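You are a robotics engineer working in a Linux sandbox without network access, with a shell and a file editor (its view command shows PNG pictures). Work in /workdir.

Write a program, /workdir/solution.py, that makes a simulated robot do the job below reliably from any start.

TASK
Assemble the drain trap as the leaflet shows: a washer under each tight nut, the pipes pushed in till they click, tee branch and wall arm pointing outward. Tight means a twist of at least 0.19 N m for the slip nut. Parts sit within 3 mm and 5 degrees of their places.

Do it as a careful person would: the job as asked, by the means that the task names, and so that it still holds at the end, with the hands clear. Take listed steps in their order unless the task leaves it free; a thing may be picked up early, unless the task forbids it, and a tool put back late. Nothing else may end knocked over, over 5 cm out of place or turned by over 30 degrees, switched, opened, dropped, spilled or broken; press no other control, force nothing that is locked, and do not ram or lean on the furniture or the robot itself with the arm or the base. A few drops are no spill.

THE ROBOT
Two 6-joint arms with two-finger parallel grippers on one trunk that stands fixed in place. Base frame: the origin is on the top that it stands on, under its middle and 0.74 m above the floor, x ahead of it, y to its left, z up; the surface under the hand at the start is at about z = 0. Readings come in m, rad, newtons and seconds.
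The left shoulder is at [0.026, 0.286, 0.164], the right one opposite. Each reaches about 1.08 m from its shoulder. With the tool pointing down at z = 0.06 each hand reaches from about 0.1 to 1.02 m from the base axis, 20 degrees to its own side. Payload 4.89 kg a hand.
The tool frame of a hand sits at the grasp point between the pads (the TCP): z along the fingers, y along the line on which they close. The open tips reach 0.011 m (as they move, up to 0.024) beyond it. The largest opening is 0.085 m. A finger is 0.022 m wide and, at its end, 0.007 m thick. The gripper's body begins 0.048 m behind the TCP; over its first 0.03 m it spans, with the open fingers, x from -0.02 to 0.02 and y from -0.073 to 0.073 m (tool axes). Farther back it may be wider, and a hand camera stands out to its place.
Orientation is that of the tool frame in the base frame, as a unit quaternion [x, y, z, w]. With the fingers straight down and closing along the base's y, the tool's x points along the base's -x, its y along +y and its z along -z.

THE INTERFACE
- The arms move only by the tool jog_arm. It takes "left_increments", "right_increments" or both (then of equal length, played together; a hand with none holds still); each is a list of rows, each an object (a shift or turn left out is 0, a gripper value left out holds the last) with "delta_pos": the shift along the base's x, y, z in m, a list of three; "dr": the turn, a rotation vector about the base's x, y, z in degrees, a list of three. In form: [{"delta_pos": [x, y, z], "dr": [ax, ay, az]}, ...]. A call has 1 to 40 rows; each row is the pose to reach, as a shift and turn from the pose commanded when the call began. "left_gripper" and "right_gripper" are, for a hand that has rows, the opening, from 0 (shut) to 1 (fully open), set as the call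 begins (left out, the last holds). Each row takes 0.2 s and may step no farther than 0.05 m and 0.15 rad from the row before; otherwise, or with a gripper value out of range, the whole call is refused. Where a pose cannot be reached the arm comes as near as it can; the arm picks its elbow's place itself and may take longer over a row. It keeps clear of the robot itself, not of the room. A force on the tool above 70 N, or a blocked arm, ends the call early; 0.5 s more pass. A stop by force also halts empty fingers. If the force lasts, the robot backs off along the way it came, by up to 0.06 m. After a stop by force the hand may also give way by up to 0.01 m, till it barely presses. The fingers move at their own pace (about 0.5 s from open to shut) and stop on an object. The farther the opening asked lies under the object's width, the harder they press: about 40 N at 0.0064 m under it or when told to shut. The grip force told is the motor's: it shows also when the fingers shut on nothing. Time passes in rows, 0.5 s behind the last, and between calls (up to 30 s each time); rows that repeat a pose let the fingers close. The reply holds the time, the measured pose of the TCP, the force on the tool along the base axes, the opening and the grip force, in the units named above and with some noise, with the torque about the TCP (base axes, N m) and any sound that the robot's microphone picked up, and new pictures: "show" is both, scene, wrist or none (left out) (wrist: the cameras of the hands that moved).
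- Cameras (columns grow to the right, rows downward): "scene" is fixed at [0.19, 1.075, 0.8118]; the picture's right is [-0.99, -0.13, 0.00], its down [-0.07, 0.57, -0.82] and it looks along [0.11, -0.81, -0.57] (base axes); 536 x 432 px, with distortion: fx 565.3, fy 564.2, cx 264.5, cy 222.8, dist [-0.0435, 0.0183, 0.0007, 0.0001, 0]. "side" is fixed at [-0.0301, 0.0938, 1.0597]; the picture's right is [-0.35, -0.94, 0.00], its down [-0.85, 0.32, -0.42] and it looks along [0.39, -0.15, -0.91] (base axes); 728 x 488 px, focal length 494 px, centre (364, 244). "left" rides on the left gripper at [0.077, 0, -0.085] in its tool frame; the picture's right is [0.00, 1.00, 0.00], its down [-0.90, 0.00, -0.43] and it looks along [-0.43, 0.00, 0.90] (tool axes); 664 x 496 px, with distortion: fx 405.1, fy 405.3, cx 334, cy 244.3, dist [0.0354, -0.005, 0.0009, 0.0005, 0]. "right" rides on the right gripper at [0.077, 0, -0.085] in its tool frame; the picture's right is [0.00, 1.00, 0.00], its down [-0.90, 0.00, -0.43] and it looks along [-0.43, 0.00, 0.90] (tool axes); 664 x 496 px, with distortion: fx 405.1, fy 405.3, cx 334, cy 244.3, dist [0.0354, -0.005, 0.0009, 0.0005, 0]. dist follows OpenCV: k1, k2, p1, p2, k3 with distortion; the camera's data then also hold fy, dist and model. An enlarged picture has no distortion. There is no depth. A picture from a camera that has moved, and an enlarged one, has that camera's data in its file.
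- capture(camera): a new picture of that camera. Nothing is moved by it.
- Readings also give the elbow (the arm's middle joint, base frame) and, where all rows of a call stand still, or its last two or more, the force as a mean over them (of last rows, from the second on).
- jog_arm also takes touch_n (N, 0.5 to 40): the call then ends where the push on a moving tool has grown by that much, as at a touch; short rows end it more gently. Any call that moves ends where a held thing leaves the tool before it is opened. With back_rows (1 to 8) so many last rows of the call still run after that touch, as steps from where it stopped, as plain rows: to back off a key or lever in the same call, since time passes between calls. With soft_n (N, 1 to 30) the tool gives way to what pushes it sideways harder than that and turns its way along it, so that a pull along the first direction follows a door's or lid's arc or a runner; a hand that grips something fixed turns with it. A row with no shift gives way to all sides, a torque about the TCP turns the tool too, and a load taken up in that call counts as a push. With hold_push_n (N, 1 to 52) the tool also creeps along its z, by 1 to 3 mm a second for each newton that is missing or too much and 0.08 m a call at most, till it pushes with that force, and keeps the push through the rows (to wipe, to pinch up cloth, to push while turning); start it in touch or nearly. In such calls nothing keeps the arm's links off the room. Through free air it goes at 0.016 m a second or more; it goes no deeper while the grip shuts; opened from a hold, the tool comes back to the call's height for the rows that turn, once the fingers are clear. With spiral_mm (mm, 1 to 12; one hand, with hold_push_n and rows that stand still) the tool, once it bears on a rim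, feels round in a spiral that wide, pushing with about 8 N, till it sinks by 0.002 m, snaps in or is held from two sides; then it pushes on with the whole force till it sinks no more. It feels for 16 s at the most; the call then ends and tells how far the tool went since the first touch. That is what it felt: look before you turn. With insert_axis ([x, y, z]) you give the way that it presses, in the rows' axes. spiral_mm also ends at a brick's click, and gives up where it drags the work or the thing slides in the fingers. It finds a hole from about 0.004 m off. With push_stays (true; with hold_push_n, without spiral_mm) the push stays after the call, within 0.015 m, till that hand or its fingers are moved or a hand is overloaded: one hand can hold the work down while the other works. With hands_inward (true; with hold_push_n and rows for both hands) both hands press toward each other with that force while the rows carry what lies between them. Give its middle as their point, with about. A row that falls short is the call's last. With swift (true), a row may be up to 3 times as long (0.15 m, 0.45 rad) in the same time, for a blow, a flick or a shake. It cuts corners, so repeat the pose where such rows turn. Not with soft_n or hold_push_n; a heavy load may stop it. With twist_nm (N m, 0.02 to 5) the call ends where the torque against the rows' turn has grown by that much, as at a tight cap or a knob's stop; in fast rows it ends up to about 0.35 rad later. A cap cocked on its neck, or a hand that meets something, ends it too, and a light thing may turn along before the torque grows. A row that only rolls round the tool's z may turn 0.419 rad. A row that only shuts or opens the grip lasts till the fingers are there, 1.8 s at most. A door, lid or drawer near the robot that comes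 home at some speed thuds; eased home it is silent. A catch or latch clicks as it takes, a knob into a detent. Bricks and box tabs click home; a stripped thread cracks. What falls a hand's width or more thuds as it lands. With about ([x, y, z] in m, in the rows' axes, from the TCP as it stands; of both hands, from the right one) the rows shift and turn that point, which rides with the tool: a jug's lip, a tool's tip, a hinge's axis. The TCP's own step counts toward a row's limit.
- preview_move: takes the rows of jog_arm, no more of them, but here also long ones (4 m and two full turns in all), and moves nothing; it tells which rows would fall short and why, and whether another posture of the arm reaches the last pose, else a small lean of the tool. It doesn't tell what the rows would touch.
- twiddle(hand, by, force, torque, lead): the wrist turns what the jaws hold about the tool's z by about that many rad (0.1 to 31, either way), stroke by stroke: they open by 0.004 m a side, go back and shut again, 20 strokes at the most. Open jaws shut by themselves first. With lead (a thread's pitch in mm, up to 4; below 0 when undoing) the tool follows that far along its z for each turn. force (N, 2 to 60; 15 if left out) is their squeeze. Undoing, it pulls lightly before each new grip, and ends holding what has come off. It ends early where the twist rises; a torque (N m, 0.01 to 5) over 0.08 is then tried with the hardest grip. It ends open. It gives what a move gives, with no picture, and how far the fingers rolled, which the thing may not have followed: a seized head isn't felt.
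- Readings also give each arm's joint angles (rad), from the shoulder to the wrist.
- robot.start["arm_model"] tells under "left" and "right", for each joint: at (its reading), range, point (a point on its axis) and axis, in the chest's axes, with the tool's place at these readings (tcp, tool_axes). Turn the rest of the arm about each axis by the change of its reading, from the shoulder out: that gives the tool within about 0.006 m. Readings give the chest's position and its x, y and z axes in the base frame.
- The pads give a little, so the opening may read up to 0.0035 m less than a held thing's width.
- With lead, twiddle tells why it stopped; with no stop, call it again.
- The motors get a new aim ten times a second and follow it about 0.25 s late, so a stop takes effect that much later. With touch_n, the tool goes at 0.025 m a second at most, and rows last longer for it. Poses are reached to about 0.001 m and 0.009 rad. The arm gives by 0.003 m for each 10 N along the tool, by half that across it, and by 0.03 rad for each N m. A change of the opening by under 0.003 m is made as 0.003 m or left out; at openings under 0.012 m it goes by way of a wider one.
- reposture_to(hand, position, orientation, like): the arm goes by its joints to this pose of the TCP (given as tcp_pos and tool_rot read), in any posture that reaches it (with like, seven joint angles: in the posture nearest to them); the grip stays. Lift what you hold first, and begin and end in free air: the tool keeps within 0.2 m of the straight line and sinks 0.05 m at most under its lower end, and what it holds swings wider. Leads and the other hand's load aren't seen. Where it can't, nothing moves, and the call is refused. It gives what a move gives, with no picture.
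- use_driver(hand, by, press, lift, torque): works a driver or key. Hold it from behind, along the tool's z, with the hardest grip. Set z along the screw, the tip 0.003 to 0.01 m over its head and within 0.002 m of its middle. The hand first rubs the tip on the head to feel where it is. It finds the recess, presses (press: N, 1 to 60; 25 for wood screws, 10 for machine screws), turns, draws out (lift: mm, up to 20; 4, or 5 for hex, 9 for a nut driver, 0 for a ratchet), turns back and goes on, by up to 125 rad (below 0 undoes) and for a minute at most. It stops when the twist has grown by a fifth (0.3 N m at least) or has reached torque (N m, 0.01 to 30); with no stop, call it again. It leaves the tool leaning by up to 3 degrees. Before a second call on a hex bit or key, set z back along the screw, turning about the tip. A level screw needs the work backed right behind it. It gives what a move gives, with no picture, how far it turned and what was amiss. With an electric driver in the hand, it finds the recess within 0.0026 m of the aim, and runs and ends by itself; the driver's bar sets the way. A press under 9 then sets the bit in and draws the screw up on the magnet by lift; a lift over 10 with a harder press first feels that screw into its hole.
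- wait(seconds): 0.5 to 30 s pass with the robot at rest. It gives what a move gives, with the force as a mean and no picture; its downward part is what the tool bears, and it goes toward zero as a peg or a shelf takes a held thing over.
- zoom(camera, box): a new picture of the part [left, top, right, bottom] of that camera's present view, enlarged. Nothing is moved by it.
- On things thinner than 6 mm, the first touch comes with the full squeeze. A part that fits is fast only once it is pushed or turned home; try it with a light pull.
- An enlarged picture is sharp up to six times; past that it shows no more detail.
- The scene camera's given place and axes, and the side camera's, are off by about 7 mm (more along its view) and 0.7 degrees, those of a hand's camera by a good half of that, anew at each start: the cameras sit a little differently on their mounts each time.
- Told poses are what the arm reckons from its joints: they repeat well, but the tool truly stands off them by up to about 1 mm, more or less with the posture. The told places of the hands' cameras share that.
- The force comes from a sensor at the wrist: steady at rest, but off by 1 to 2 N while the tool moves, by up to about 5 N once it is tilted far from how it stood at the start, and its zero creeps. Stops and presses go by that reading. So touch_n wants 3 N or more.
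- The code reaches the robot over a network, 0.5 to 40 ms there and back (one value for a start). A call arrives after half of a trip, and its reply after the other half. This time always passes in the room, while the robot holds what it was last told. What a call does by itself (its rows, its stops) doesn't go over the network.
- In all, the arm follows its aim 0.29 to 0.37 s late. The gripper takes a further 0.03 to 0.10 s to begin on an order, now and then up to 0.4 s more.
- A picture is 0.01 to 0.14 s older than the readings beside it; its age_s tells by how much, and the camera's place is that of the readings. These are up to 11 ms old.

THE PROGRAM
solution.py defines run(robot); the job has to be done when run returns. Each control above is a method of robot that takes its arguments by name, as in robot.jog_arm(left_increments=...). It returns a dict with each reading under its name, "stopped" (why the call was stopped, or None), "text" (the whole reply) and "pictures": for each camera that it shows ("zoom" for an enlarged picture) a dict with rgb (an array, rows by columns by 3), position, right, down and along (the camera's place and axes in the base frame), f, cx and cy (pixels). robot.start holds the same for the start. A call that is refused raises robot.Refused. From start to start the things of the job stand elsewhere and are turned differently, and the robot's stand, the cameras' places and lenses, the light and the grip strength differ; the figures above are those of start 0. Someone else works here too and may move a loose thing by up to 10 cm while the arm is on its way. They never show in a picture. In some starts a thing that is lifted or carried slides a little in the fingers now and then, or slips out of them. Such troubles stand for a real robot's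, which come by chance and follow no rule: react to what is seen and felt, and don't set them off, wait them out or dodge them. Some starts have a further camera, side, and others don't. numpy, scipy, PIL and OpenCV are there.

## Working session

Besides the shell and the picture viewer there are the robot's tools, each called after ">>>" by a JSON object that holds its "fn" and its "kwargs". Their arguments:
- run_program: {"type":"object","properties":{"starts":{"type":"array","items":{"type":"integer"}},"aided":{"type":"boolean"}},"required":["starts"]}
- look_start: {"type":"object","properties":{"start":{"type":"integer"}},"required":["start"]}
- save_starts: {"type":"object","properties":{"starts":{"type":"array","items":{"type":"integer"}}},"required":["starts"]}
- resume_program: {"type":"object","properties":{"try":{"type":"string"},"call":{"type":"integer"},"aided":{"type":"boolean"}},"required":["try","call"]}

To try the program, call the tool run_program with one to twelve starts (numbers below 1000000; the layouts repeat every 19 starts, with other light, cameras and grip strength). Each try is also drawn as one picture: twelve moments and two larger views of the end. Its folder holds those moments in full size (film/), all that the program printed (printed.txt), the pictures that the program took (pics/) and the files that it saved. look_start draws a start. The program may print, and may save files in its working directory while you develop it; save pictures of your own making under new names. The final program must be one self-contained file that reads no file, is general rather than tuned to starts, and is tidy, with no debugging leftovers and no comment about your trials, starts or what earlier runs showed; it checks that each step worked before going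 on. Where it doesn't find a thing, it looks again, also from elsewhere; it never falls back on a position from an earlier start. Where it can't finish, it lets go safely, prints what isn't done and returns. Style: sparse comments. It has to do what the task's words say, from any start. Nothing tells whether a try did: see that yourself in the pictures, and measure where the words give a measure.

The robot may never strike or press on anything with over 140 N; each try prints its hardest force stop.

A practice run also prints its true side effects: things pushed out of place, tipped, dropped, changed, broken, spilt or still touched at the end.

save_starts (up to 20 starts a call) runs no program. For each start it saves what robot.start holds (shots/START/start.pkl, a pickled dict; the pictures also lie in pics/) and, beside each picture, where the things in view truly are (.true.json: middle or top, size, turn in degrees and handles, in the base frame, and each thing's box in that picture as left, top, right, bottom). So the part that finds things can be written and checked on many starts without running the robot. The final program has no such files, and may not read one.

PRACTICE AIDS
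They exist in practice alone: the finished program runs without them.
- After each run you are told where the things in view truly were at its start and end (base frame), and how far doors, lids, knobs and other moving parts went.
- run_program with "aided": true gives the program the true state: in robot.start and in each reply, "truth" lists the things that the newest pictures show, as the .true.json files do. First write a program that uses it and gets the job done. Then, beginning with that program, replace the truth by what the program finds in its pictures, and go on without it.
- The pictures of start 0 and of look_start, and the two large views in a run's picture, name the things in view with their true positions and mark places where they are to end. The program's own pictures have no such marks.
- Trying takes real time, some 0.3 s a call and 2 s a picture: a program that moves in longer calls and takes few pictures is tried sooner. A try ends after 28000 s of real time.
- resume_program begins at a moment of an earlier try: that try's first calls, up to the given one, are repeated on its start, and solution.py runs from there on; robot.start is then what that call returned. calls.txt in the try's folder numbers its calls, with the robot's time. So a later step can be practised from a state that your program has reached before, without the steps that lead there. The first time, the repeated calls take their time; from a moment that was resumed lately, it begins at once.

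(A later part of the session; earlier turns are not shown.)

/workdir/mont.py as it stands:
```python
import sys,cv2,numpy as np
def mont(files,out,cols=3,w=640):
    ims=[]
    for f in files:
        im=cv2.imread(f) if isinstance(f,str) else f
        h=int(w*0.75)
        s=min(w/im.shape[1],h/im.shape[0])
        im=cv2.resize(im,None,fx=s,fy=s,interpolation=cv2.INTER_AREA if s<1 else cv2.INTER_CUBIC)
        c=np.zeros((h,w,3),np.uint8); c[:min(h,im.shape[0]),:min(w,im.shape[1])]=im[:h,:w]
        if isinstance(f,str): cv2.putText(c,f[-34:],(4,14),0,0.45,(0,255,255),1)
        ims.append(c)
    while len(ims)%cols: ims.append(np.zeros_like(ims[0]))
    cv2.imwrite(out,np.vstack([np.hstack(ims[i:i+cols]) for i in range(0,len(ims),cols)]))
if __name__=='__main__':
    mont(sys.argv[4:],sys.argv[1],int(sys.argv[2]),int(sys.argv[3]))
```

```bash
cd /workdir; mkdir -p src; cat > src/a_core.py <<'E'
import numpy as np
import cv2
from scipy.spatial.transform import Rotation as Rot

MM = 0.001
UP = np.array([0.0, 0.0, 1.0])
DOWN = np.diag([-1.0, 1.0, -1.0])
CAM_AT = np.array([0.077, 0.0, -0.085])
CAM_TILT = np.radians(25.4)
CAM_AXES = np.array([[0, 1, 0], [-np.cos(CAM_TILT), 0, -np.sin(CAM_TILT)], [-np.sin(CAM_TILT), 0, np.cos(CAM_TILT)]]).T
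FULL_OPEN = 0.085


def rot(v):
    return cv2.Rodrigues(np.asarray(v, float))[0]


def rz(deg):
    return rot([0, 0, np.radians(deg)])


def heading(deg):
    return rz(deg)[:, 0]


def bearing(v):
    return float(np.degrees(np.arctan2(v[1], v[0])))


def wrap(deg):
    return (deg + 180.0) % 360.0 - 180.0


def unit(v):
    return v / np.linalg.norm(v)


def vec(x, y, z):
    return np.array([x, y, z], float)


def flat(v):
    return float(np.hypot(v[0], v[1]))


class Pose:
    """A tool pose: pointing down, turned by yaw (degrees, unwrapped), then leant about the base's x and y (degrees)."""

    def __init__(self, p, yaw=0.0, lean=(0.0, 0.0)):
        self.p = np.array(p, float)
        self.yaw = float(yaw)
        self.lean = np.array(lean, float)
        self.R = rot(np.radians([*self.lean, 0.0])) @ rz(self.yaw) @ DOWN

    @staticmethod
    def of(p, R, near_yaw):
        axis = np.cross(-UP, R[:, 2])
        size = np.linalg.norm(axis)
        lean = axis * (np.arctan2(size, -R[2, 2]) / size if size > 1e-9 else 1.0)
        yaw = bearing((rot(-lean) @ R @ DOWN)[:, 0])
        return Pose(p, near_yaw + wrap(yaw - near_yaw), np.degrees(lean[:2]))

    def moved(self, d):
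        return Pose(self.p + d, self.yaw, self.lean)

    def at(self, z):
        return Pose([self.p[0], self.p[1], z], self.yaw, self.lean)

    def toward(self, other, t):
        return Pose(self.p + t * (other.p - self.p), self.yaw + t * (other.yaw - self.yaw),
                    self.lean + t * (other.lean - self.lean))

    def turn_to(self, other):
        return np.radians(abs(other.yaw - self.yaw) + np.linalg.norm(other.lean - self.lean))

    def world(self, local):
        return self.p + np.asarray(local) @ self.R.T

    def local(self, world):
        return (np.asarray(world) - self.p) @ self.R


def looking_at(target, yaw, dist, pitch=25.0):
    """The tool pose that has the target in the middle of the hand's picture; at pitch 25 the view is straight down."""
    pose = Pose(target, yaw, pitch * rz(yaw)[:2, 1])
    return pose.moved(-pose.R @ (CAM_AT + dist * CAM_AXES[:, 2]))


class Picture:
    def __init__(self, data, mount=None):
        self.rgb = np.asarray(data['rgb'])
        self.h, self.w = self.rgb.shape[:2]
        self.f = np.array([data['f'], data.get('fy', data['f'])], float)
        self.c = np.array([data['cx'], data['cy']], float)
        self.dist = np.array(data['dist'], float) if 'dist' in data else None
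        self.told_p = np.array(data['position'], float)
        u, _, vt = np.linalg.svd(np.array([data['right'], data['down'], data['along']], float).T)
        self.told_R = u @ vt
        self.correct(np.zeros(6) if mount is None else mount)
        self.cache = {}

    def correct(self, mount):
        self.p = self.told_p + self.told_R @ mount[:3]
        self.R = self.told_R @ rot(mount[3:])

    def project(self, points):
        d = (np.asarray(points) - self.p) @ self.R
        n = d[..., :2] / np.maximum(d[..., 2:], 1e-3)
        if self.dist is not None:
            k1, k2, p1, p2, k3 = self.dist
            x, y = np.clip(n[..., 0], -1.6, 1.6), np.clip(n[..., 1], -1.6, 1.6)
            r2 = x * x + y * y
            k = 1 + r2 * (k1 + r2 * (k2 + r2 * k3))
            n = np.stack([x * k + 2 * p1 * x * y + p2 * (r2 + 2 * x * x),
                          y * k + p1 * (r2 + 2 * y * y) + 2 * p2 * x * y], -1)
        return n * self.f + self.c

    def scale(self, point):
        return self.f[0] / max((np.asarray(point) - self.p) @ self.R[:, 2], 1e-3)

    def inside(self, uv, margin=2):
        return ((uv[..., 0] >= margin) & (uv[..., 0] < self.w - margin)
                & (uv[..., 1] >= margin) & (uv[..., 1] < self.h - margin))
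E
cat > src/b_arm.py <<'E'


class Arm:
    def __init__(self, job, name):
        self.job, self.robot, self.name = job, job.robot, name
        self.side = 1.0 if name == 'left' else -1.0
        self.mount = np.zeros(6)
        self.lens = self.robot.start['pictures'][name]
        model = self.robot.start['arm_model'][name]
        self.base = np.array(model['point'][0]) * [1, 1, 0]
        self.pose = Pose(self.robot.start[name + '_tcp_pos'])
        self.read(self.robot.start)

    def read(self, reply):
        n = self.name
        self.reply = reply
        self.pose = Pose.of(reply[n + '_tcp_pos'], Rot.from_quat(reply[n + '_tool_rot']).as_matrix(), 0.0)
        self.joints = np.array(reply[n + '_joint angles'])
        by_joints = self.side * np.degrees(self.joints[6] - self.joints[0])
        self.pose = Pose(self.pose.p, by_joints + wrap(self.pose.yaw - by_joints), self.pose.lean)
        self.force = np.array(reply[n + '_wrist_force'])
        self.torque = np.array(reply[n + '_torque'])
        self.width = reply[n + '_grip_width']
        self.squeeze = reply[n + '_gripper_force']
        return reply

    def row(self, pose):
        turn = Rot.from_matrix(pose.R @ self.pose.R.T).as_rotvec(degrees=True)
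        return {'delta_pos': [float(v) for v in pose.p - self.pose.p], 'dr': [float(v) for v in turn]}

    def jog(self, poses, opening=None, **options):
        options[self.name + '_increments'] = [self.row(p) for p in poses]
        if opening is not None:
            options[self.name + '_gripper'] = float(np.clip(opening / FULL_OPEN, 0, 1))
        return self.read(self.robot.jog_arm(**options))

    def steps(self, way, step, turn=0.12):
        poses, last = [], self.pose
        for pose in way:
            n = int(np.ceil(max(np.linalg.norm(pose.p - last.p) / step, last.turn_to(pose) / turn, 1e-3)))
            poses += [last.toward(pose, (i + 1) / n) for i in range(n)]
            last = pose
        return poses

    def move(self, *way, step=0.04, opening=None, rest=0, **options):
        poses = self.steps(way, step)
        poses += poses[-1:] * rest
        for i in range(0, len(poses), 40):
            reply = self.jog(poses[i:i + 40], opening, **options)
            if reply['stopped']:
                return False
        return np.linalg.norm(self.pose.p - way[-1].p) < 0.004 and self.pose.turn_to(way[-1]) < 0.04

    def can(self, *way):
        poses = self.steps(way, 1.0, 1.5)
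        text = self.robot.preview_move(**{self.name + '_increments': [self.row(p) for p in poses]})['text']
        self.why = text
        return 'fall short' not in text

    def picture(self):
        return Picture(self.robot.capture(camera=self.name)['pictures'][self.name], self.mount)

    def view(self):
        """The hand camera as it stands now, without a picture."""
        R = self.pose.R @ CAM_AXES
        return Picture(dict(self.lens, position=self.pose.world(CAM_AT), right=R[:, 0], down=R[:, 1], along=R[:, 2]),
                       self.mount)

    def zoom(self, centre, radius):
        view = self.view()
        uv = view.project(centre)
        half = np.clip(1.1 * radius * view.scale(centre), view.h / 12, view.h / 2) * np.array([view.w / view.h, 1.0])
        uv = np.clip(uv, half, [view.w, view.h] - half)
        box = [int(round(v)) for v in (*(uv - half), *(uv + half))]
        return Picture(self.robot.zoom(camera=self.name, box=box)['pictures']['zoom'], self.mount)

    def rep(self, tag=''):
        r = self.reply
        extra = {k: v for k, v in r.items() if not k.startswith(('left_', 'right_', 'chest')) and k not in ('text', 'truth', 'pictures', 'clock') and v is not None and 'joints allow' not in k}
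        print(tag, self.name[0], 't%.1f' % r['clock'], (self.pose.p * 1000).round(1), 'yaw %.1f' % self.pose.yaw, self.pose.lean.round(1), 'F', self.force, 'T', self.torque, 'w %.1f' % (self.width * 1000), 'g', self.squeeze, extra)
E
cat > e5.py <<'E'
class J:
    def __init__(s, robot):
        s.robot = robot; s.L = Arm(s,'left'); s.R = Arm(s,'right')
def truth(robot, name):
    return [t for t in robot.start['truth'] if t['name']==name]
def run(robot):
    j = J(robot)
    for a in (j.L, j.R):
        a.move(a.pose.at(max(0.33,a.pose.p[2])), Pose([0.36, a.side*0.25, 0.35]))
        a.rep()
    for a in (j.R, j.L):
        print(a.move(Pose([0.30, a.side*0.25, 0.5]), Pose([0.16,a.side*0.19,0.68]), show='scene')); a.rep('park'); print(a.joints, a.reply[a.name+'_elbow'])
    xs = np.arange(0.14,0.341,0.04)
    for a in (j.L, j.R):
        print(a.move(Pose([0.30, a.side*0.2, 0.42]),Pose([0.28, 0, 0.3]),Pose([0.28, -a.side*0.15, 0.25]), show='scene')); a.rep()
        for yaw in (0, -90, -180):
            yaw *= a.side
            print('yaw', yaw, xs.round(2))
            for y in np.arange(-0.24,-0.481,-0.04):
                line = ''
                for x in xs:
                    y_ = y*a.side
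                    ok = a.can(Pose([0.28,-a.side*0.15,0.25],yaw),Pose([x,y_,0.12],yaw),Pose([x,y_,0.025],yaw))
                    line += '.' if ok else ('B' if 'body' in a.why else 'x')
                    if not ok and 'body' not in a.why and x==xs[0]: print(a.why)
                print('%.2f'%y, line)
        a.move(Pose([0.24,-a.side*0.33,0.2],-90*a.side), show='both'); a.rep(); print(a.joints)
        robot.capture(camera='side')
        a.move(Pose([0.28, -a.side*0.15, 0.25]),Pose([0.28, 0, 0.3]),Pose([0.30, a.side*0.2, 0.42]), Pose([0.16,a.side*0.19,0.68]))
E
cat src/a_core.py src/b_arm.py e5.py > solution.py
```

```text
(no output)
```

>>> {"fn": "run_program", "kwargs": {"starts": [0], "aided": true}}

```text
start 0: the program ran to its end; ended at 31 s after 264 calls; force stops 0; side effects: none; picture: runs/006_start0/film.png
truly, at the start (base frame, m): clamped trap bend middle [0.221, -0.011, 0.059], turned -31.0 degrees; slip washer middle [0.251, 0.341, 0.009], turned -92.0 degrees; slip washer middle [0.248, 0.269, 0.009], turned -92.0 degrees; slip washer middle [0.245, 0.197, 0.009], turned -92.0 degrees; slip nut middle [0.228, -0.259, 0.014], turned -78.0 degrees; slip nut middle [0.245, -0.337, 0.014], turned -78.0 degrees; baffle tee middle [0.343, 0.299, 0.059], turned -92.0 degrees; wall arm middle [0.334, -0.306, 0.059], turned -78.0 degrees; slip nut middle [0.261, -0.414, 0.014], turned -78.0 degrees; tailpiece middle [0.338, 0.195, 0.047], turned -92.0 degrees; blue work t-shirt middle [0.527, 0.099, 0.04], its own corners (two of the hem, then the upper outer ends) [[0.41, 0.109, 0.002], [0.538, 0.117, 0.002], [0.426, -0.005, 0.002], [0.454, 0.169, 0.001]], the middle of its top edge [0.661, 0.075, 0.005], 13% lying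 open; drain trap leaflet middle [0.525, -0.3, 0.133], turned -90.0 degrees; slip washer tray middle [0.296, 0.267, 0.015], turned -92.0 degrees; folded work t-shirt middle [0.529, -0.671, 0.037], turned -89.0 degrees; folded work t-shirt middle [0.546, -0.666, 0.017], turned -91.0 degrees; shirt board middle [0.535, -0.667, 0.004], turned -90.0 degrees
truly, at the end (base frame, m): clamped trap bend middle [0.221, -0.011, 0.059], turned -31.0 degrees; slip washer middle [0.251, 0.341, 0.009], turned -92.0 degrees; slip washer middle [0.248, 0.269, 0.009], turned -92.0 degrees; slip washer middle [0.245, 0.197, 0.009], turned -92.0 degrees; slip nut middle [0.228, -0.259, 0.014], turned -78.0 degrees; slip nut middle [0.245, -0.337, 0.014], turned -78.0 degrees; baffle tee middle [0.343, 0.299, 0.059], turned -92.0 degrees; wall arm middle [0.334, -0.306, 0.059], turned -78.0 degrees; slip nut middle [0.261, -0.414, 0.014], turned -78.0 degrees; tailpiece middle [0.338, 0.195, 0.047], turned -92.0 degrees
x....
right hand would fall short: row 3, 4 (row 3: the arm would meet the other arm; short by 0.086 m and 0.0 rad; no clear posture reaches the last pose from here)
-0.40 xxB...
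right hand would fall short: row 3, 4 (row 3: the arm would meet the other arm; short by 0.115 m and 0.0 rad; no clear posture reaches the last pose from here)
-0.44 xxB...
right hand would fall short: row 3, 4 (row 3: the arm would meet the other arm; short by 0.143 m and 0.0 rad; no clear posture reaches the last pose from here)
-0.48 xxBBxx
yaw 180.0 [0.14 0.18 0.22 0.26 0.3  0.34]
right hand would fall short: row 3, 4, 5 (row 3: joint 6 at its end (1 is at the shoulder); short by 0.034 m and 1.03 rad; another posture of the arm reaches the last pose)
-0.24 xxxxxx
right hand would fall short: row 3, 4, 5 (row 3: joint 6 at its end (1 is at the shoulder); short by 0.034 m and 1.03 rad; no clear posture reaches the last pose from here; it does with the tool turned by [0.262, 0.0, 0.0] rad about the base axes)
-0.28 xxxxxx
right hand would fall short: row 3, 4, 5 (row 3: joint 6 at its end (1 is at the shoulder); short by 0.034 m and 1.03 rad; no clear posture reaches the last pose from here)
-0.32 xxxxxx
right hand would fall short: row 3, 4, 5 (row 3: joint 6 at its end (1 is at the shoulder); short by 0.034 m and 1.03 rad; no clear posture reaches the last pose from here)
-0.36 xxxxxx
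right hand would fall short: row 3, 4, 5 (row 3: joint 6 at its end (1 is at the shoulder); short by 0.034 m and 1.03 rad; no clear posture reaches the last pose from here)
-0.40 xxxxxx
right hand would fall short: row 3, 4, 5 (row 3: joint 6 at its end (1 is at the shoulder); short by 0.034 m and 1.03 rad; no clear posture reaches the last pose from here)
-0.44 xxxxxx
right hand would fall short: row 3, 4, 5 (row 3: joint 6 at its end (1 is at the shoulder); short by 0.034 m and 1.03 rad; no clear posture reaches the last pose from here)
-0.48 xxxxxx
 r t30.0 [ 223.3 -214.   602.3] yaw -0.2 [ 0.5 -0.9] F [0.1 0.5 0.3] T [-0.08  0.01  0.  ] w 85.1 g 0.1 {'stopped': 'stopped in row 2 (right hand): the arm was blocked (forearm on something outside); the commanded pose is now the measured one', 'the right forearm leant on something, up to 48 N': '', 'hardest press of base, trunk or arm so far': '64 N', 'stops so far': 3, 'stopped in row 2 (right hand)': 'the arm was blocked (forearm on something outside); the commanded pose is now the measured one'}
[ 0.363 -0.363  0.     1.134  0.787  1.569  0.367]
```

```bash
cd /workdir; grep -v "would fall" runs/006_start0/printed.txt | cut -c1-400; grep "would fall" runs/006_start0/printed.txt | cut -c1-120 | sort | uniq -c | head -30; P=runs/006_start0/pics;  F=($(ls $P/*.png | grep -v 000_)); python3 mont.py m1.png 4 480 ${F[@]:0:12}
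```

```text
 l t1.9 [359.7 249.9 349.8] yaw 0.0 [-0.2 -0.2] F [0.1 0.  0.2] T [0.   0.01 0.  ] w 85.1 g 0.0 {}
 r t4.2 [ 359.4 -250.6  349.9] yaw -0.0 [-0.2 -0.2] F [ 1.   0.1 -0.5] T [-0.03  0.14  0.  ] w 85.1 g 0.2 {}
False
park r t6.8 [ 219.2 -215.2  606.2] yaw -0.1 [ 0.3 -0.8] F [0.2 0.3 0.1] T [-0.04  0.01 -0.01] w 85.1 g 0.0 {'stopped': 'stopped in row 11 (right hand): the arm was blocked (forearm on something outside); the commanded pose is now the measured one', 'the right forearm leant on something, up to 40 N': '', 'hardest press of base, trunk or arm so far': '36 N', 'stops so far': 1, 'stopped in row 11 (ri
[ 0.365 -0.363  0.     1.119  0.771  1.569  0.367] [-0.084, -0.4668, 0.5609]
True
park l t10.6 [160.1 189.6 680. ] yaw 0.0 [0.3 0.2] F [ 0.   0.2 -0.2] T [-0.06  0.02 -0.01] w 85.1 g 0.0 {'the right forearm leant on something, up to 60 N': '', 'hardest press of base, trunk or arm so far': '59 N', 'stops so far': 1}
[ 0.602 -0.185  0.     0.702  0.51   1.573  0.6  ] [-0.0089, 0.459, 0.5822]
True
 l t15.8 [ 280.3 -150.2  250.1] yaw 0.0 [-0.1  0.1] F [0.  0.4 0.1] T [-0.08 -0.01 -0.01] w 85.1 g 0.0 {'the right forearm leant on something, up to 64 N': '', 'hardest press of base, trunk or arm so far': '64 N', 'stops so far': 1}
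yaw 0.0 [0.14 0.18 0.22 0.26 0.3  0.34]
-0.24 xx....
-0.28 xx....
-0.32 xx....
-0.36 xxx...
-0.40 xxx...
-0.44 xxx...
-0.48 xxBBxx
yaw -90.0 [0.14 0.18 0.22 0.26 0.3  0.34]
-0.24 x.....
-0.28 x.....
-0.32 xB....
-0.36 xx....
-0.40 xxB...
-0.44 xxB...
-0.48 xxBBxx
yaw -180.0 [0.14 0.18 0.22 0.26 0.3  0.34]
-0.24 x.....
-0.28 x.....
-0.32 x.....
-0.36 xx....
-0.40 xx....
-0.44 xBB...
-0.48 xBBBxx
 l t20.3 [ 239.9 -329.7  199.6] yaw -90.2 [ 0.2 -0.1] F [0.4 0.5 0.3] T [-0.08  0.07 -0.02] w 85.1 g 0.1 {'the right forearm leant on something, up to 38 N': '', 'hardest press of base, trunk or arm so far': '64 N', 'stops so far': 1}
[ 1.161  0.691  0.     1.005  1.695  1.574 -0.41 ]
False
 r t28.2 [ 222.9 -214.4  602.3] yaw -0.1 [ 0.5 -0.8] F [0.2 0.4 0. ] T [-0.08  0.02  0.  ] w 85.1 g 0.0 {'stopped': 'stopped in row 2 (right hand): the arm was blocked (forearm on something outside); the commanded pose is now the measured one', 'the right forearm leant on something, up to 69 N': '', 'hardest press of base, trunk or arm so far': '64 N', 'stops so far': 2, 'stopped in row 2 (right h
yaw -0.0 [0.14 0.18 0.22 0.26 0.3  0.34]
-0.24 x.....
-0.28 x.....
-0.32 xx....
-0.36 xxx...
-0.40 xxx...
-0.44 xxB...
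-0.48 xxBBxx
yaw 90.0 [0.14 0.18 0.22 0.26 0.3  0.34]
-0.24 ......
-0.28 x.....
-0.32 xB....
-0.36 xx....
-0.40 xxB...
-0.44 xxB...
-0.48 xxBBxx
yaw 180.0 [0.14 0.18 0.22 0.26 0.3  0.34]
-0.24 xxxxxx
-0.28 xxxxxx
-0.32 xxxxxx
-0.36 xxxxxx
-0.40 xxxxxx
-0.44 xxxxxx
-0.48 xxxxxx
 r t30.0 [ 223.3 -214.   602.3] yaw -0.2 [ 0.5 -0.9] F [0.1 0.5 0.3] T [-0.08  0.01  0.  ] w 85.1 g 0.1 {'stopped': 'stopped in row 2 (right hand): the arm was blocked (forearm on something outside); the commanded pose is now the measured one', 'the right forearm leant on something, up to 48 N': '', 'hardest press of base, trunk or arm so far': '64 N', 'stops so far': 3, 'stopped in row 2 (right h
[ 0.363 -0.363  0.     1.134  0.787  1.569  0.367]
      1 left hand would fall short: row 2, 3 (row 2: the arm would meet the other arm; short by 0.016 m and 0.0 rad; no clear po
      1 left hand would fall short: row 2, 3 (row 2: the arm would meet the other arm; short by 0.033 m and 0.0 rad; no clear po
      1 left hand would fall short: row 2, 3 (row 2: the arm would meet the other arm; short by 0.039 m and 0.0 rad; no clear po
      1 left hand would fall short: row 2, 3 (row 2: the arm would meet the other arm; short by 0.047 m and 0.0 rad; no clear po
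      1 left hand would fall short: row 2, 3 (row 2: the arm would meet the other arm; short by 0.077 m and 0.0 rad; no clear po
      1 left hand would fall short: row 2, 3 (row 2: the arm would meet the other arm; short by 0.102 m and 0.0 rad; no clear po
      1 left hand would fall short: row 2, 3 (row 2: the arm would meet the other arm; short by 0.125 m and 0.0 rad; no clear po
      1 left hand would fall short: row 3, 4 (row 3: the arm would meet the other arm; short by 0.022 m and 0.0 rad; no clear po
      1 left hand would fall short: row 3, 4 (row 3: the arm would meet the other arm; short by 0.042 m and 0.0 rad; no clear po
      1 left hand would fall short: row 3, 4 (row 3: the arm would meet the other arm; short by 0.051 m and 0.0 rad; no clear po
      1 left hand would fall short: row 3, 4 (row 3: the arm would meet the other arm; short by 0.055 m and 0.0 rad; no clear po
      1 left hand would fall short: row 3, 4 (row 3: the arm would meet the other arm; short by 0.088 m and 0.0 rad; no clear po
      1 left hand would fall short: row 3, 4 (row 3: the arm would meet the other arm; short by 0.119 m and 0.0 rad; no clear po
      1 left hand would fall short: row 3, 4 (row 3: the arm would meet the other arm; short by 0.147 m and 0.0 rad; no clear po
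      1 left hand would fall short: row 4, 5 (row 4: the arm would meet the other arm; short by 0.013 m and 0.0 rad; no clear po
      1 left hand would fall short: row 4, 5 (row 4: the arm would meet the other arm; short by 0.034 m and 0.0 rad; no clear po
      1 left hand would fall short: row 4, 5 (row 4: the arm would meet the other arm; short by 0.058 m and 0.0 rad; no clear po
      1 left hand would fall short: row 4, 5 (row 4: the arm would meet the other arm; short by 0.074 m and 0.0 rad; no clear po
      1 left hand would fall short: row 4, 5 (row 4: the arm would meet the other arm; short by 0.082 m and 0.0 rad; no clear po
      1 left hand would fall short: row 5 (row 5: the arm would meet the other arm; short by 0.068 m and 0.0 rad; no clear postu
      1 left hand would fall short: row 5 (row 5: the arm would meet the other arm; short by 0.091 m and 0.0 rad; no clear postu
      1 right hand would fall short: row 2, 3 (row 2: the arm would meet the other arm; short by 0.007 m and 0.0 rad; no clear p
      1 right hand would fall short: row 2, 3 (row 2: the arm would meet the other arm; short by 0.012 m and 0.0 rad; no clear p
      1 right hand would fall short: row 2, 3 (row 2: the arm would meet the other arm; short by 0.044 m and 0.0 rad; no clear p
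      1 right hand would fall short: row 2, 3 (row 2: the arm would meet the other arm; short by 0.074 m and 0.0 rad; no clear p
      1 right hand would fall short: row 2, 3 (row 2: the arm would meet the other arm; short by 0.099 m and 0.0 rad; no clear p
      1 right hand would fall short: row 2, 3 (row 2: the arm would meet the other arm; short by 0.121 m and 0.0 rad; no clear p
      1 right hand would fall short: row 3 (row 3: the arm would meet the other arm; short by 0.053 m and 0.0 rad; another postu
      1 right hand would fall short: row 3, 4 (row 3: the arm would meet the other arm; short by 0.011 m and 0.0 rad; no clear p
      1 right hand would fall short: row 3, 4 (row 3: the arm would meet the other arm; short by 0.052 m and 0.0 rad; no clear p
```

View /workdir/m1.png

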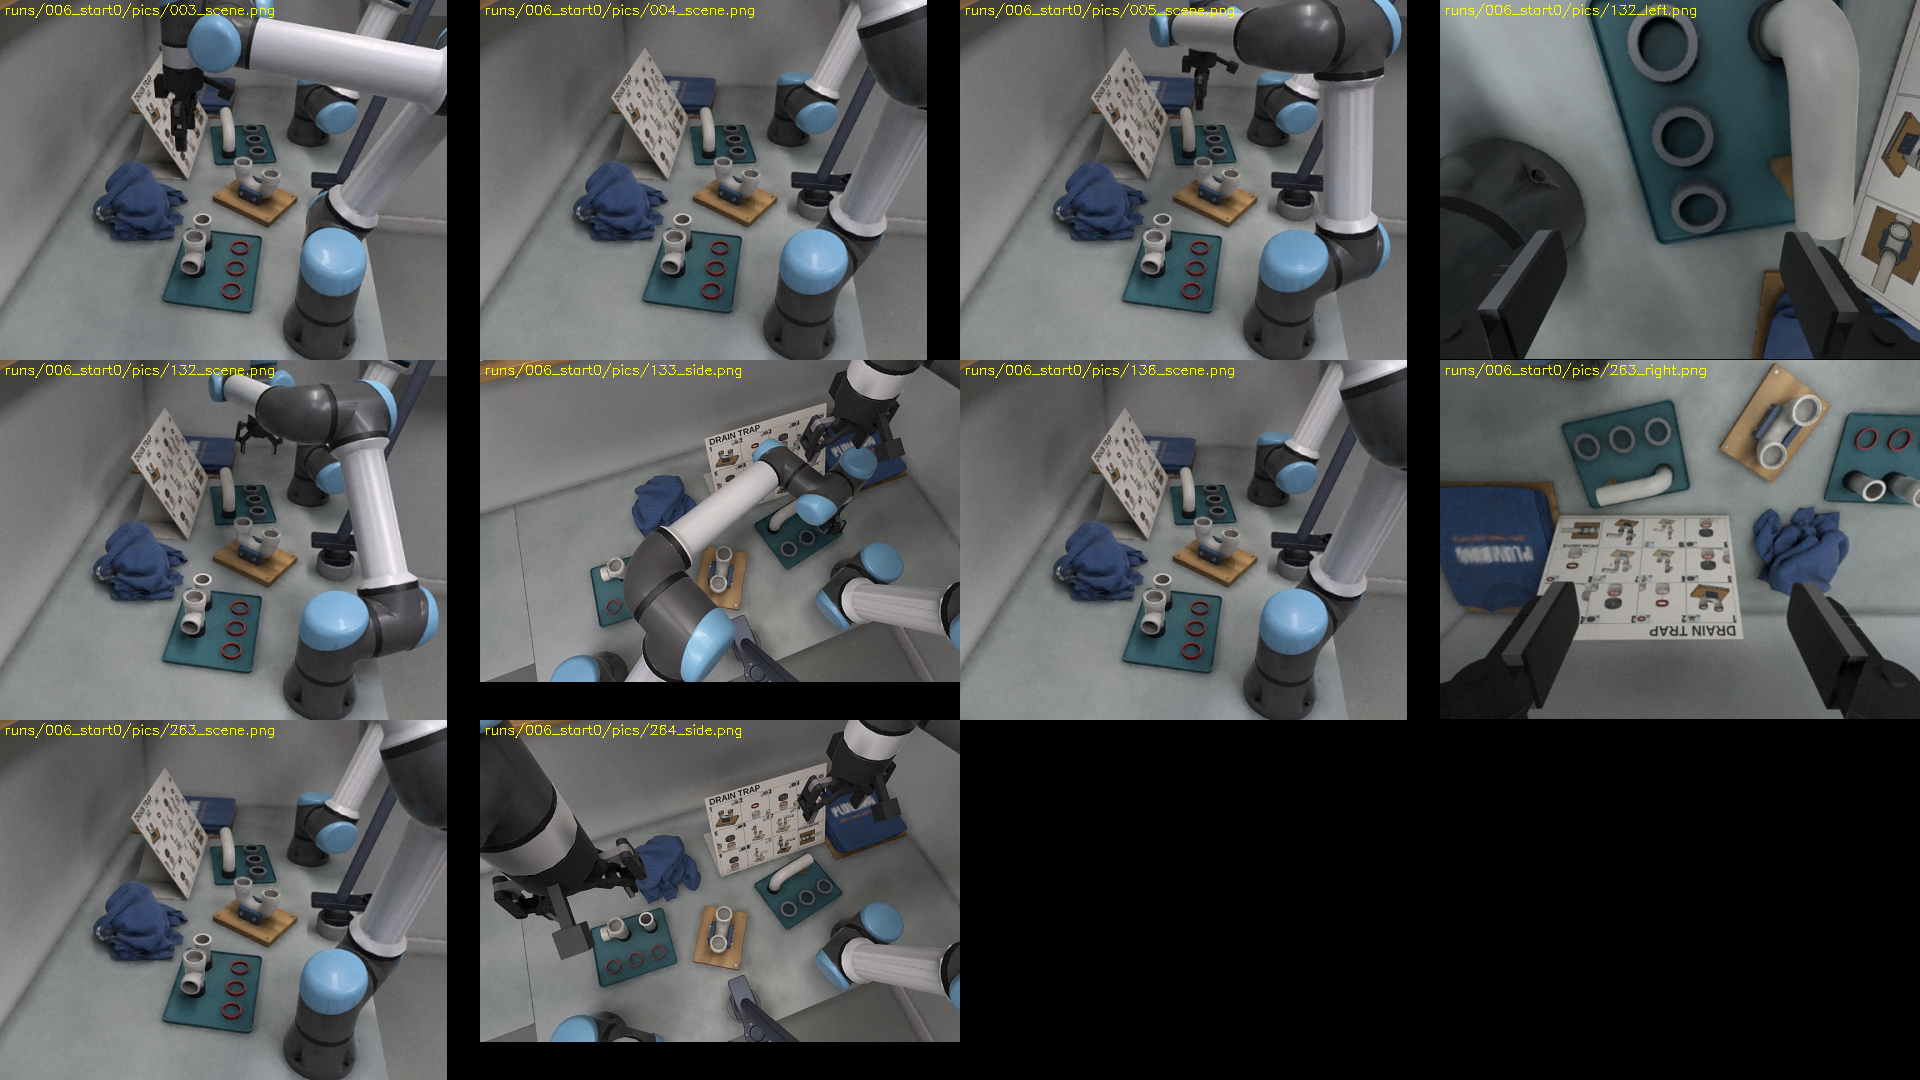

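```bash
cd /workdir; python3 mont.py m1.png 3 640 shots/{13,17,15,6,3,1}/pics/000_scene.png shots/{10,11,12}/pics/000_side.png
```

```text
(no output)
```

View /workdir/m1.png

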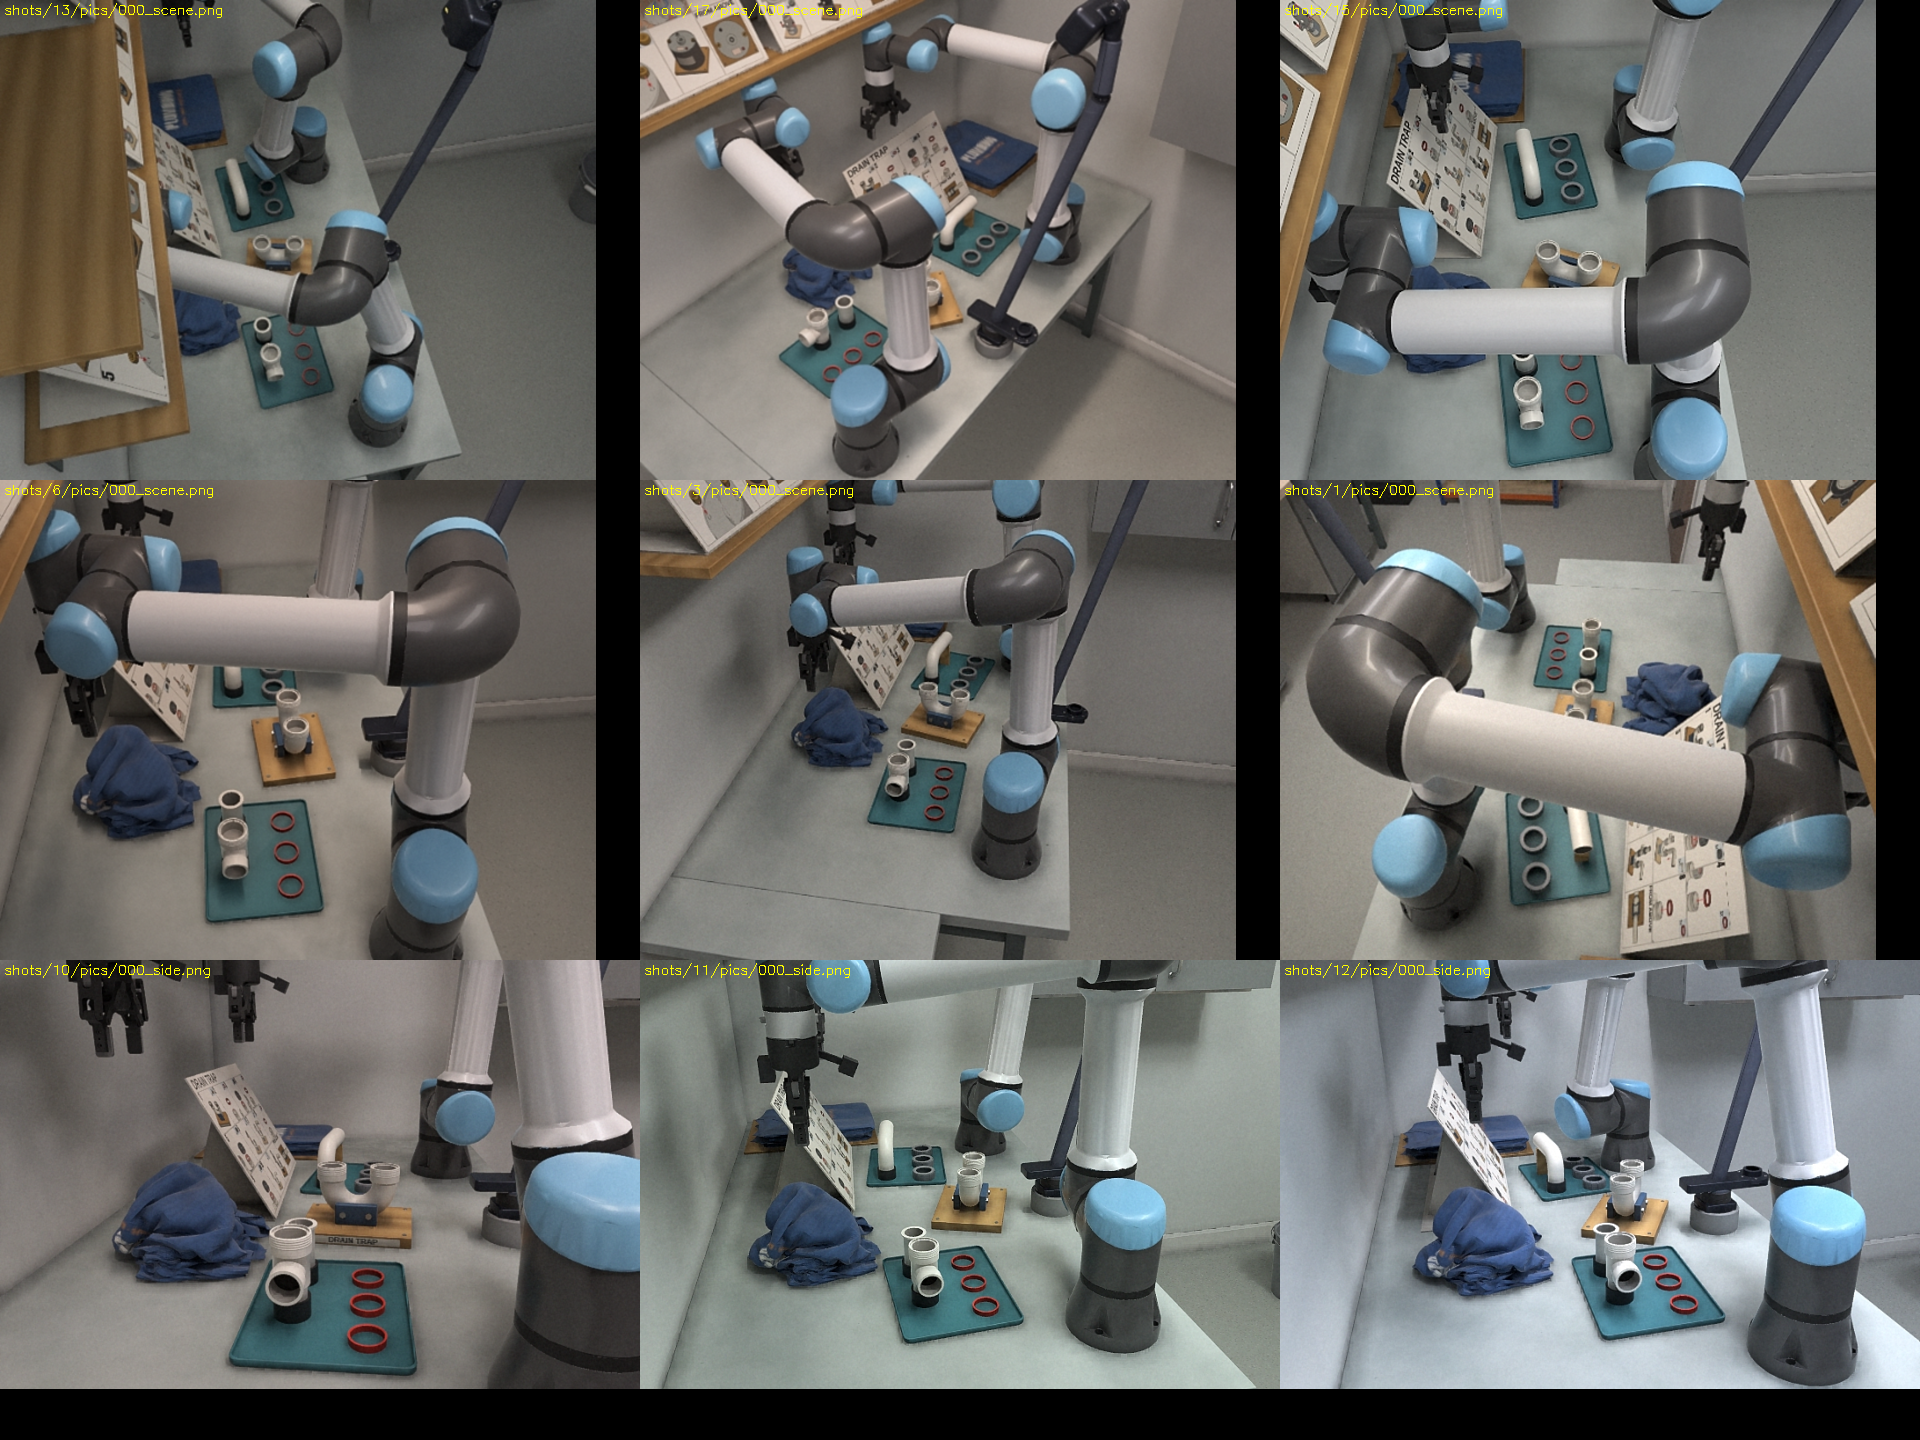

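```bash
cd /workdir; cat > jbase.py <<'E'
class J:
    def __init__(s, robot):
        s.robot = robot; s.L = Arm(s,'left'); s.R = Arm(s,'right')
def truth(robot, name):
    return [t for t in robot.start['truth'] if t['name']==name]
E
cat > e6.py <<'E'
def run(robot):
    j = J(robot); a = j.L
    a.move(Pose([0.36,0.2,0.35]))
    for p,yaw,pitch in (([0.3,0.1,0.45],-100,-60),([0.33,-0.1,0.45],-120,-60),([0.25,0.0,0.6],-110,-70),([0.25,0.1,0.5],-170,-60),([0.3,0.2,0.4],-30,-60)):
        a.move(Pose(p,yaw,pitch*rz(yaw)[:2,1]),rest=1,show='wrist'); a.rep()
E
cat src/a_core.py src/b_arm.py jbase.py e6.py > solution.py
```

```text
(no output)
```

>>> {"fn": "run_program", "kwargs": {"starts": [0], "aided": true}}

```text
start 0: the program ran to its end; ended at 24 s after 6 calls; force stops 0; side effects: none; picture: runs/007_start0/film.png
truly, at the start (base frame, m): clamped trap bend middle [0.221, -0.011, 0.059], turned -31.0 degrees; slip washer middle [0.251, 0.341, 0.009], turned -92.0 degrees; slip washer middle [0.248, 0.269, 0.009], turned -92.0 degrees; slip washer middle [0.245, 0.197, 0.009], turned -92.0 degrees; slip nut middle [0.228, -0.259, 0.014], turned -78.0 degrees; slip nut middle [0.245, -0.337, 0.014], turned -78.0 degrees; baffle tee middle [0.343, 0.299, 0.059], turned -92.0 degrees; wall arm middle [0.334, -0.306, 0.059], turned -78.0 degrees; slip nut middle [0.261, -0.414, 0.014], turned -78.0 degrees; tailpiece middle [0.338, 0.195, 0.047], turned -92.0 degrees; blue work t-shirt middle [0.527, 0.099, 0.04], its own corners (two of the hem, then the upper outer ends) [[0.41, 0.109, 0.002], [0.538, 0.117, 0.002], [0.426, -0.005, 0.002], [0.454, 0.169, 0.001]], the middle of its top edge [0.661, 0.075, 0.005], 13% lying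 open; drain trap leaflet middle [0.525, -0.3, 0.133], turned -90.0 degrees; slip washer tray middle [0.296, 0.267, 0.015], turned -92.0 degrees; folded work t-shirt middle [0.529, -0.671, 0.037], turned -89.0 degrees; folded work t-shirt middle [0.546, -0.666, 0.017], turned -91.0 degrees; shirt board middle [0.535, -0.667, 0.004], turned -90.0 degrees
truly, at the end (base frame, m): clamped trap bend middle [0.221, -0.011, 0.059], turned -31.0 degrees; slip washer middle [0.251, 0.341, 0.009], turned -92.0 degrees; slip washer middle [0.248, 0.269, 0.009], turned -92.0 degrees; slip washer middle [0.245, 0.197, 0.009], turned -92.0 degrees; slip nut middle [0.228, -0.259, 0.014], turned -78.0 degrees; slip nut middle [0.245, -0.337, 0.014], turned -78.0 degrees; baffle tee middle [0.343, 0.299, 0.059], turned -92.0 degrees; wall arm middle [0.334, -0.306, 0.059], turned -78.0 degrees; slip nut middle [0.261, -0.414, 0.014], turned -78.0 degrees; tailpiece middle [0.338, 0.195, 0.047], turned -92.0 degrees; drain trap leaflet middle [0.525, -0.3, 0.133], turned -90.0 degrees; slip washer tray middle [0.296, 0.267, 0.015], turned -92.0 degrees; folded work t-shirt middle [0.529, -0.671, 0.037], turned -89.0 degrees; folded work t-shirt middle [0.546, -0.666, 0.017], turned -91.0 degrees; blue work t-shirt middle [0.527, 0.099, 0.04], its own corners (two of the hem, then the upper outer ends) [[0.41, 0.109, 0.002], [0.538, 0.117, 0.002], [0.426, -0.005, 0.002], [0.454, 0.169, 0.001]], the middle of its top edge [0.661, 0.075, 0.005], 13% lying open; shirt board middle [0.535, -0.667, 0.004], turned -90.0 degrees
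 l t7.4 [300.5  99.6 450.9] yaw -99.9 [-59.2  10. ] F [-0.4  5.2  2.3] T [-0.12 -0.04  0.06] w 85.1 g 0.1 {}
 l t9.7 [329.4 -99.6 449.7] yaw -120.1 [-51.6  30.2] F [-0.4  4.7  1.8] T [-0.17 -0.09  0.23] w 85.1 g 0.0 {}
 l t11.6 [2.500e+02 4.000e-01 6.001e+02] yaw -109.9 [-66.1  23.6] F [-1.1  5.3  2.3] T [-0.01 -0.11  0.27] w 85.1 g 0.1 {}
 l t16.3 [250.4  99.8 500. ] yaw -169.8 [-10.4  59.2] F [0.4 2.  1.6] T [-0.11 -0.14  0.17] w 85.1 g 0.0 {}
 l t24.4 [300.  197.  401.6] yaw -32.9 [-29.6 -49.3] F [-1.   2.1  1. ] T [-0.14  0.02 -0.19] w 85.1 g 0.2 {'left hand out of reach, approached as far as the arm can': "row 37 (row 37: the arm can't take that pose from this posture; short by 0.004 m and 0.052 rad)"}
```

```bash
cd /workdir; P=$(ls -d runs/* | tail -1)/pics;  F=($(ls $P/*.png | grep -v 000_)); python3 mont.py m1.png 3 664 ${F[@]:0:12}; for f in ${F[@]}; do echo $f; cat ${f%.png}.json | cut -c1-160; echo; done
```

```text
runs/007_start0/pics/002_left.png
{"position": [0.3204, 0.2093, 0.4273], "right": [0.9855, -0.1699, 0.0041], "down": [-0.0175, -0.0774, 0.9968], "along": [-0.1691, -0.9824, -0.0792], "f": 405.1,

runs/007_start0/pics/004_left.png
{"position": [0.3863, -0.0032, 0.4263], "right": [0.8642, -0.5032, -0.004], "down": [-0.0382, -0.0734, 0.9965], "along": [-0.5017, -0.861, -0.0827], "f": 405.1,

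runs/007_start0/pics/005_left.png
{"position": [0.2866, 0.0995, 0.5573], "right": [0.9411, -0.3381, 0.0046], "down": [0.0283, 0.0925, 0.9953], "along": [-0.3369, -0.9366, 0.0966], "f": 405.1, "c

runs/007_start0/pics/006_left.png
{"position": [0.3611, 0.1187, 0.4763], "right": [0.1726, -0.985, -0.0049], "down": [-0.075, -0.0181, 0.997], "along": [-0.9821, -0.1716, -0.077], "f": 405.1, "c

runs/007_start0/pics/008_left.png
{"position": [0.2057, 0.2565, 0.3828], "right": [0.5297, 0.8477, 0.0277], "down": [0.0884, -0.0876, 0.9922], "along": [0.8436, -0.5232, -0.1213], "f": 405.1, "c
```

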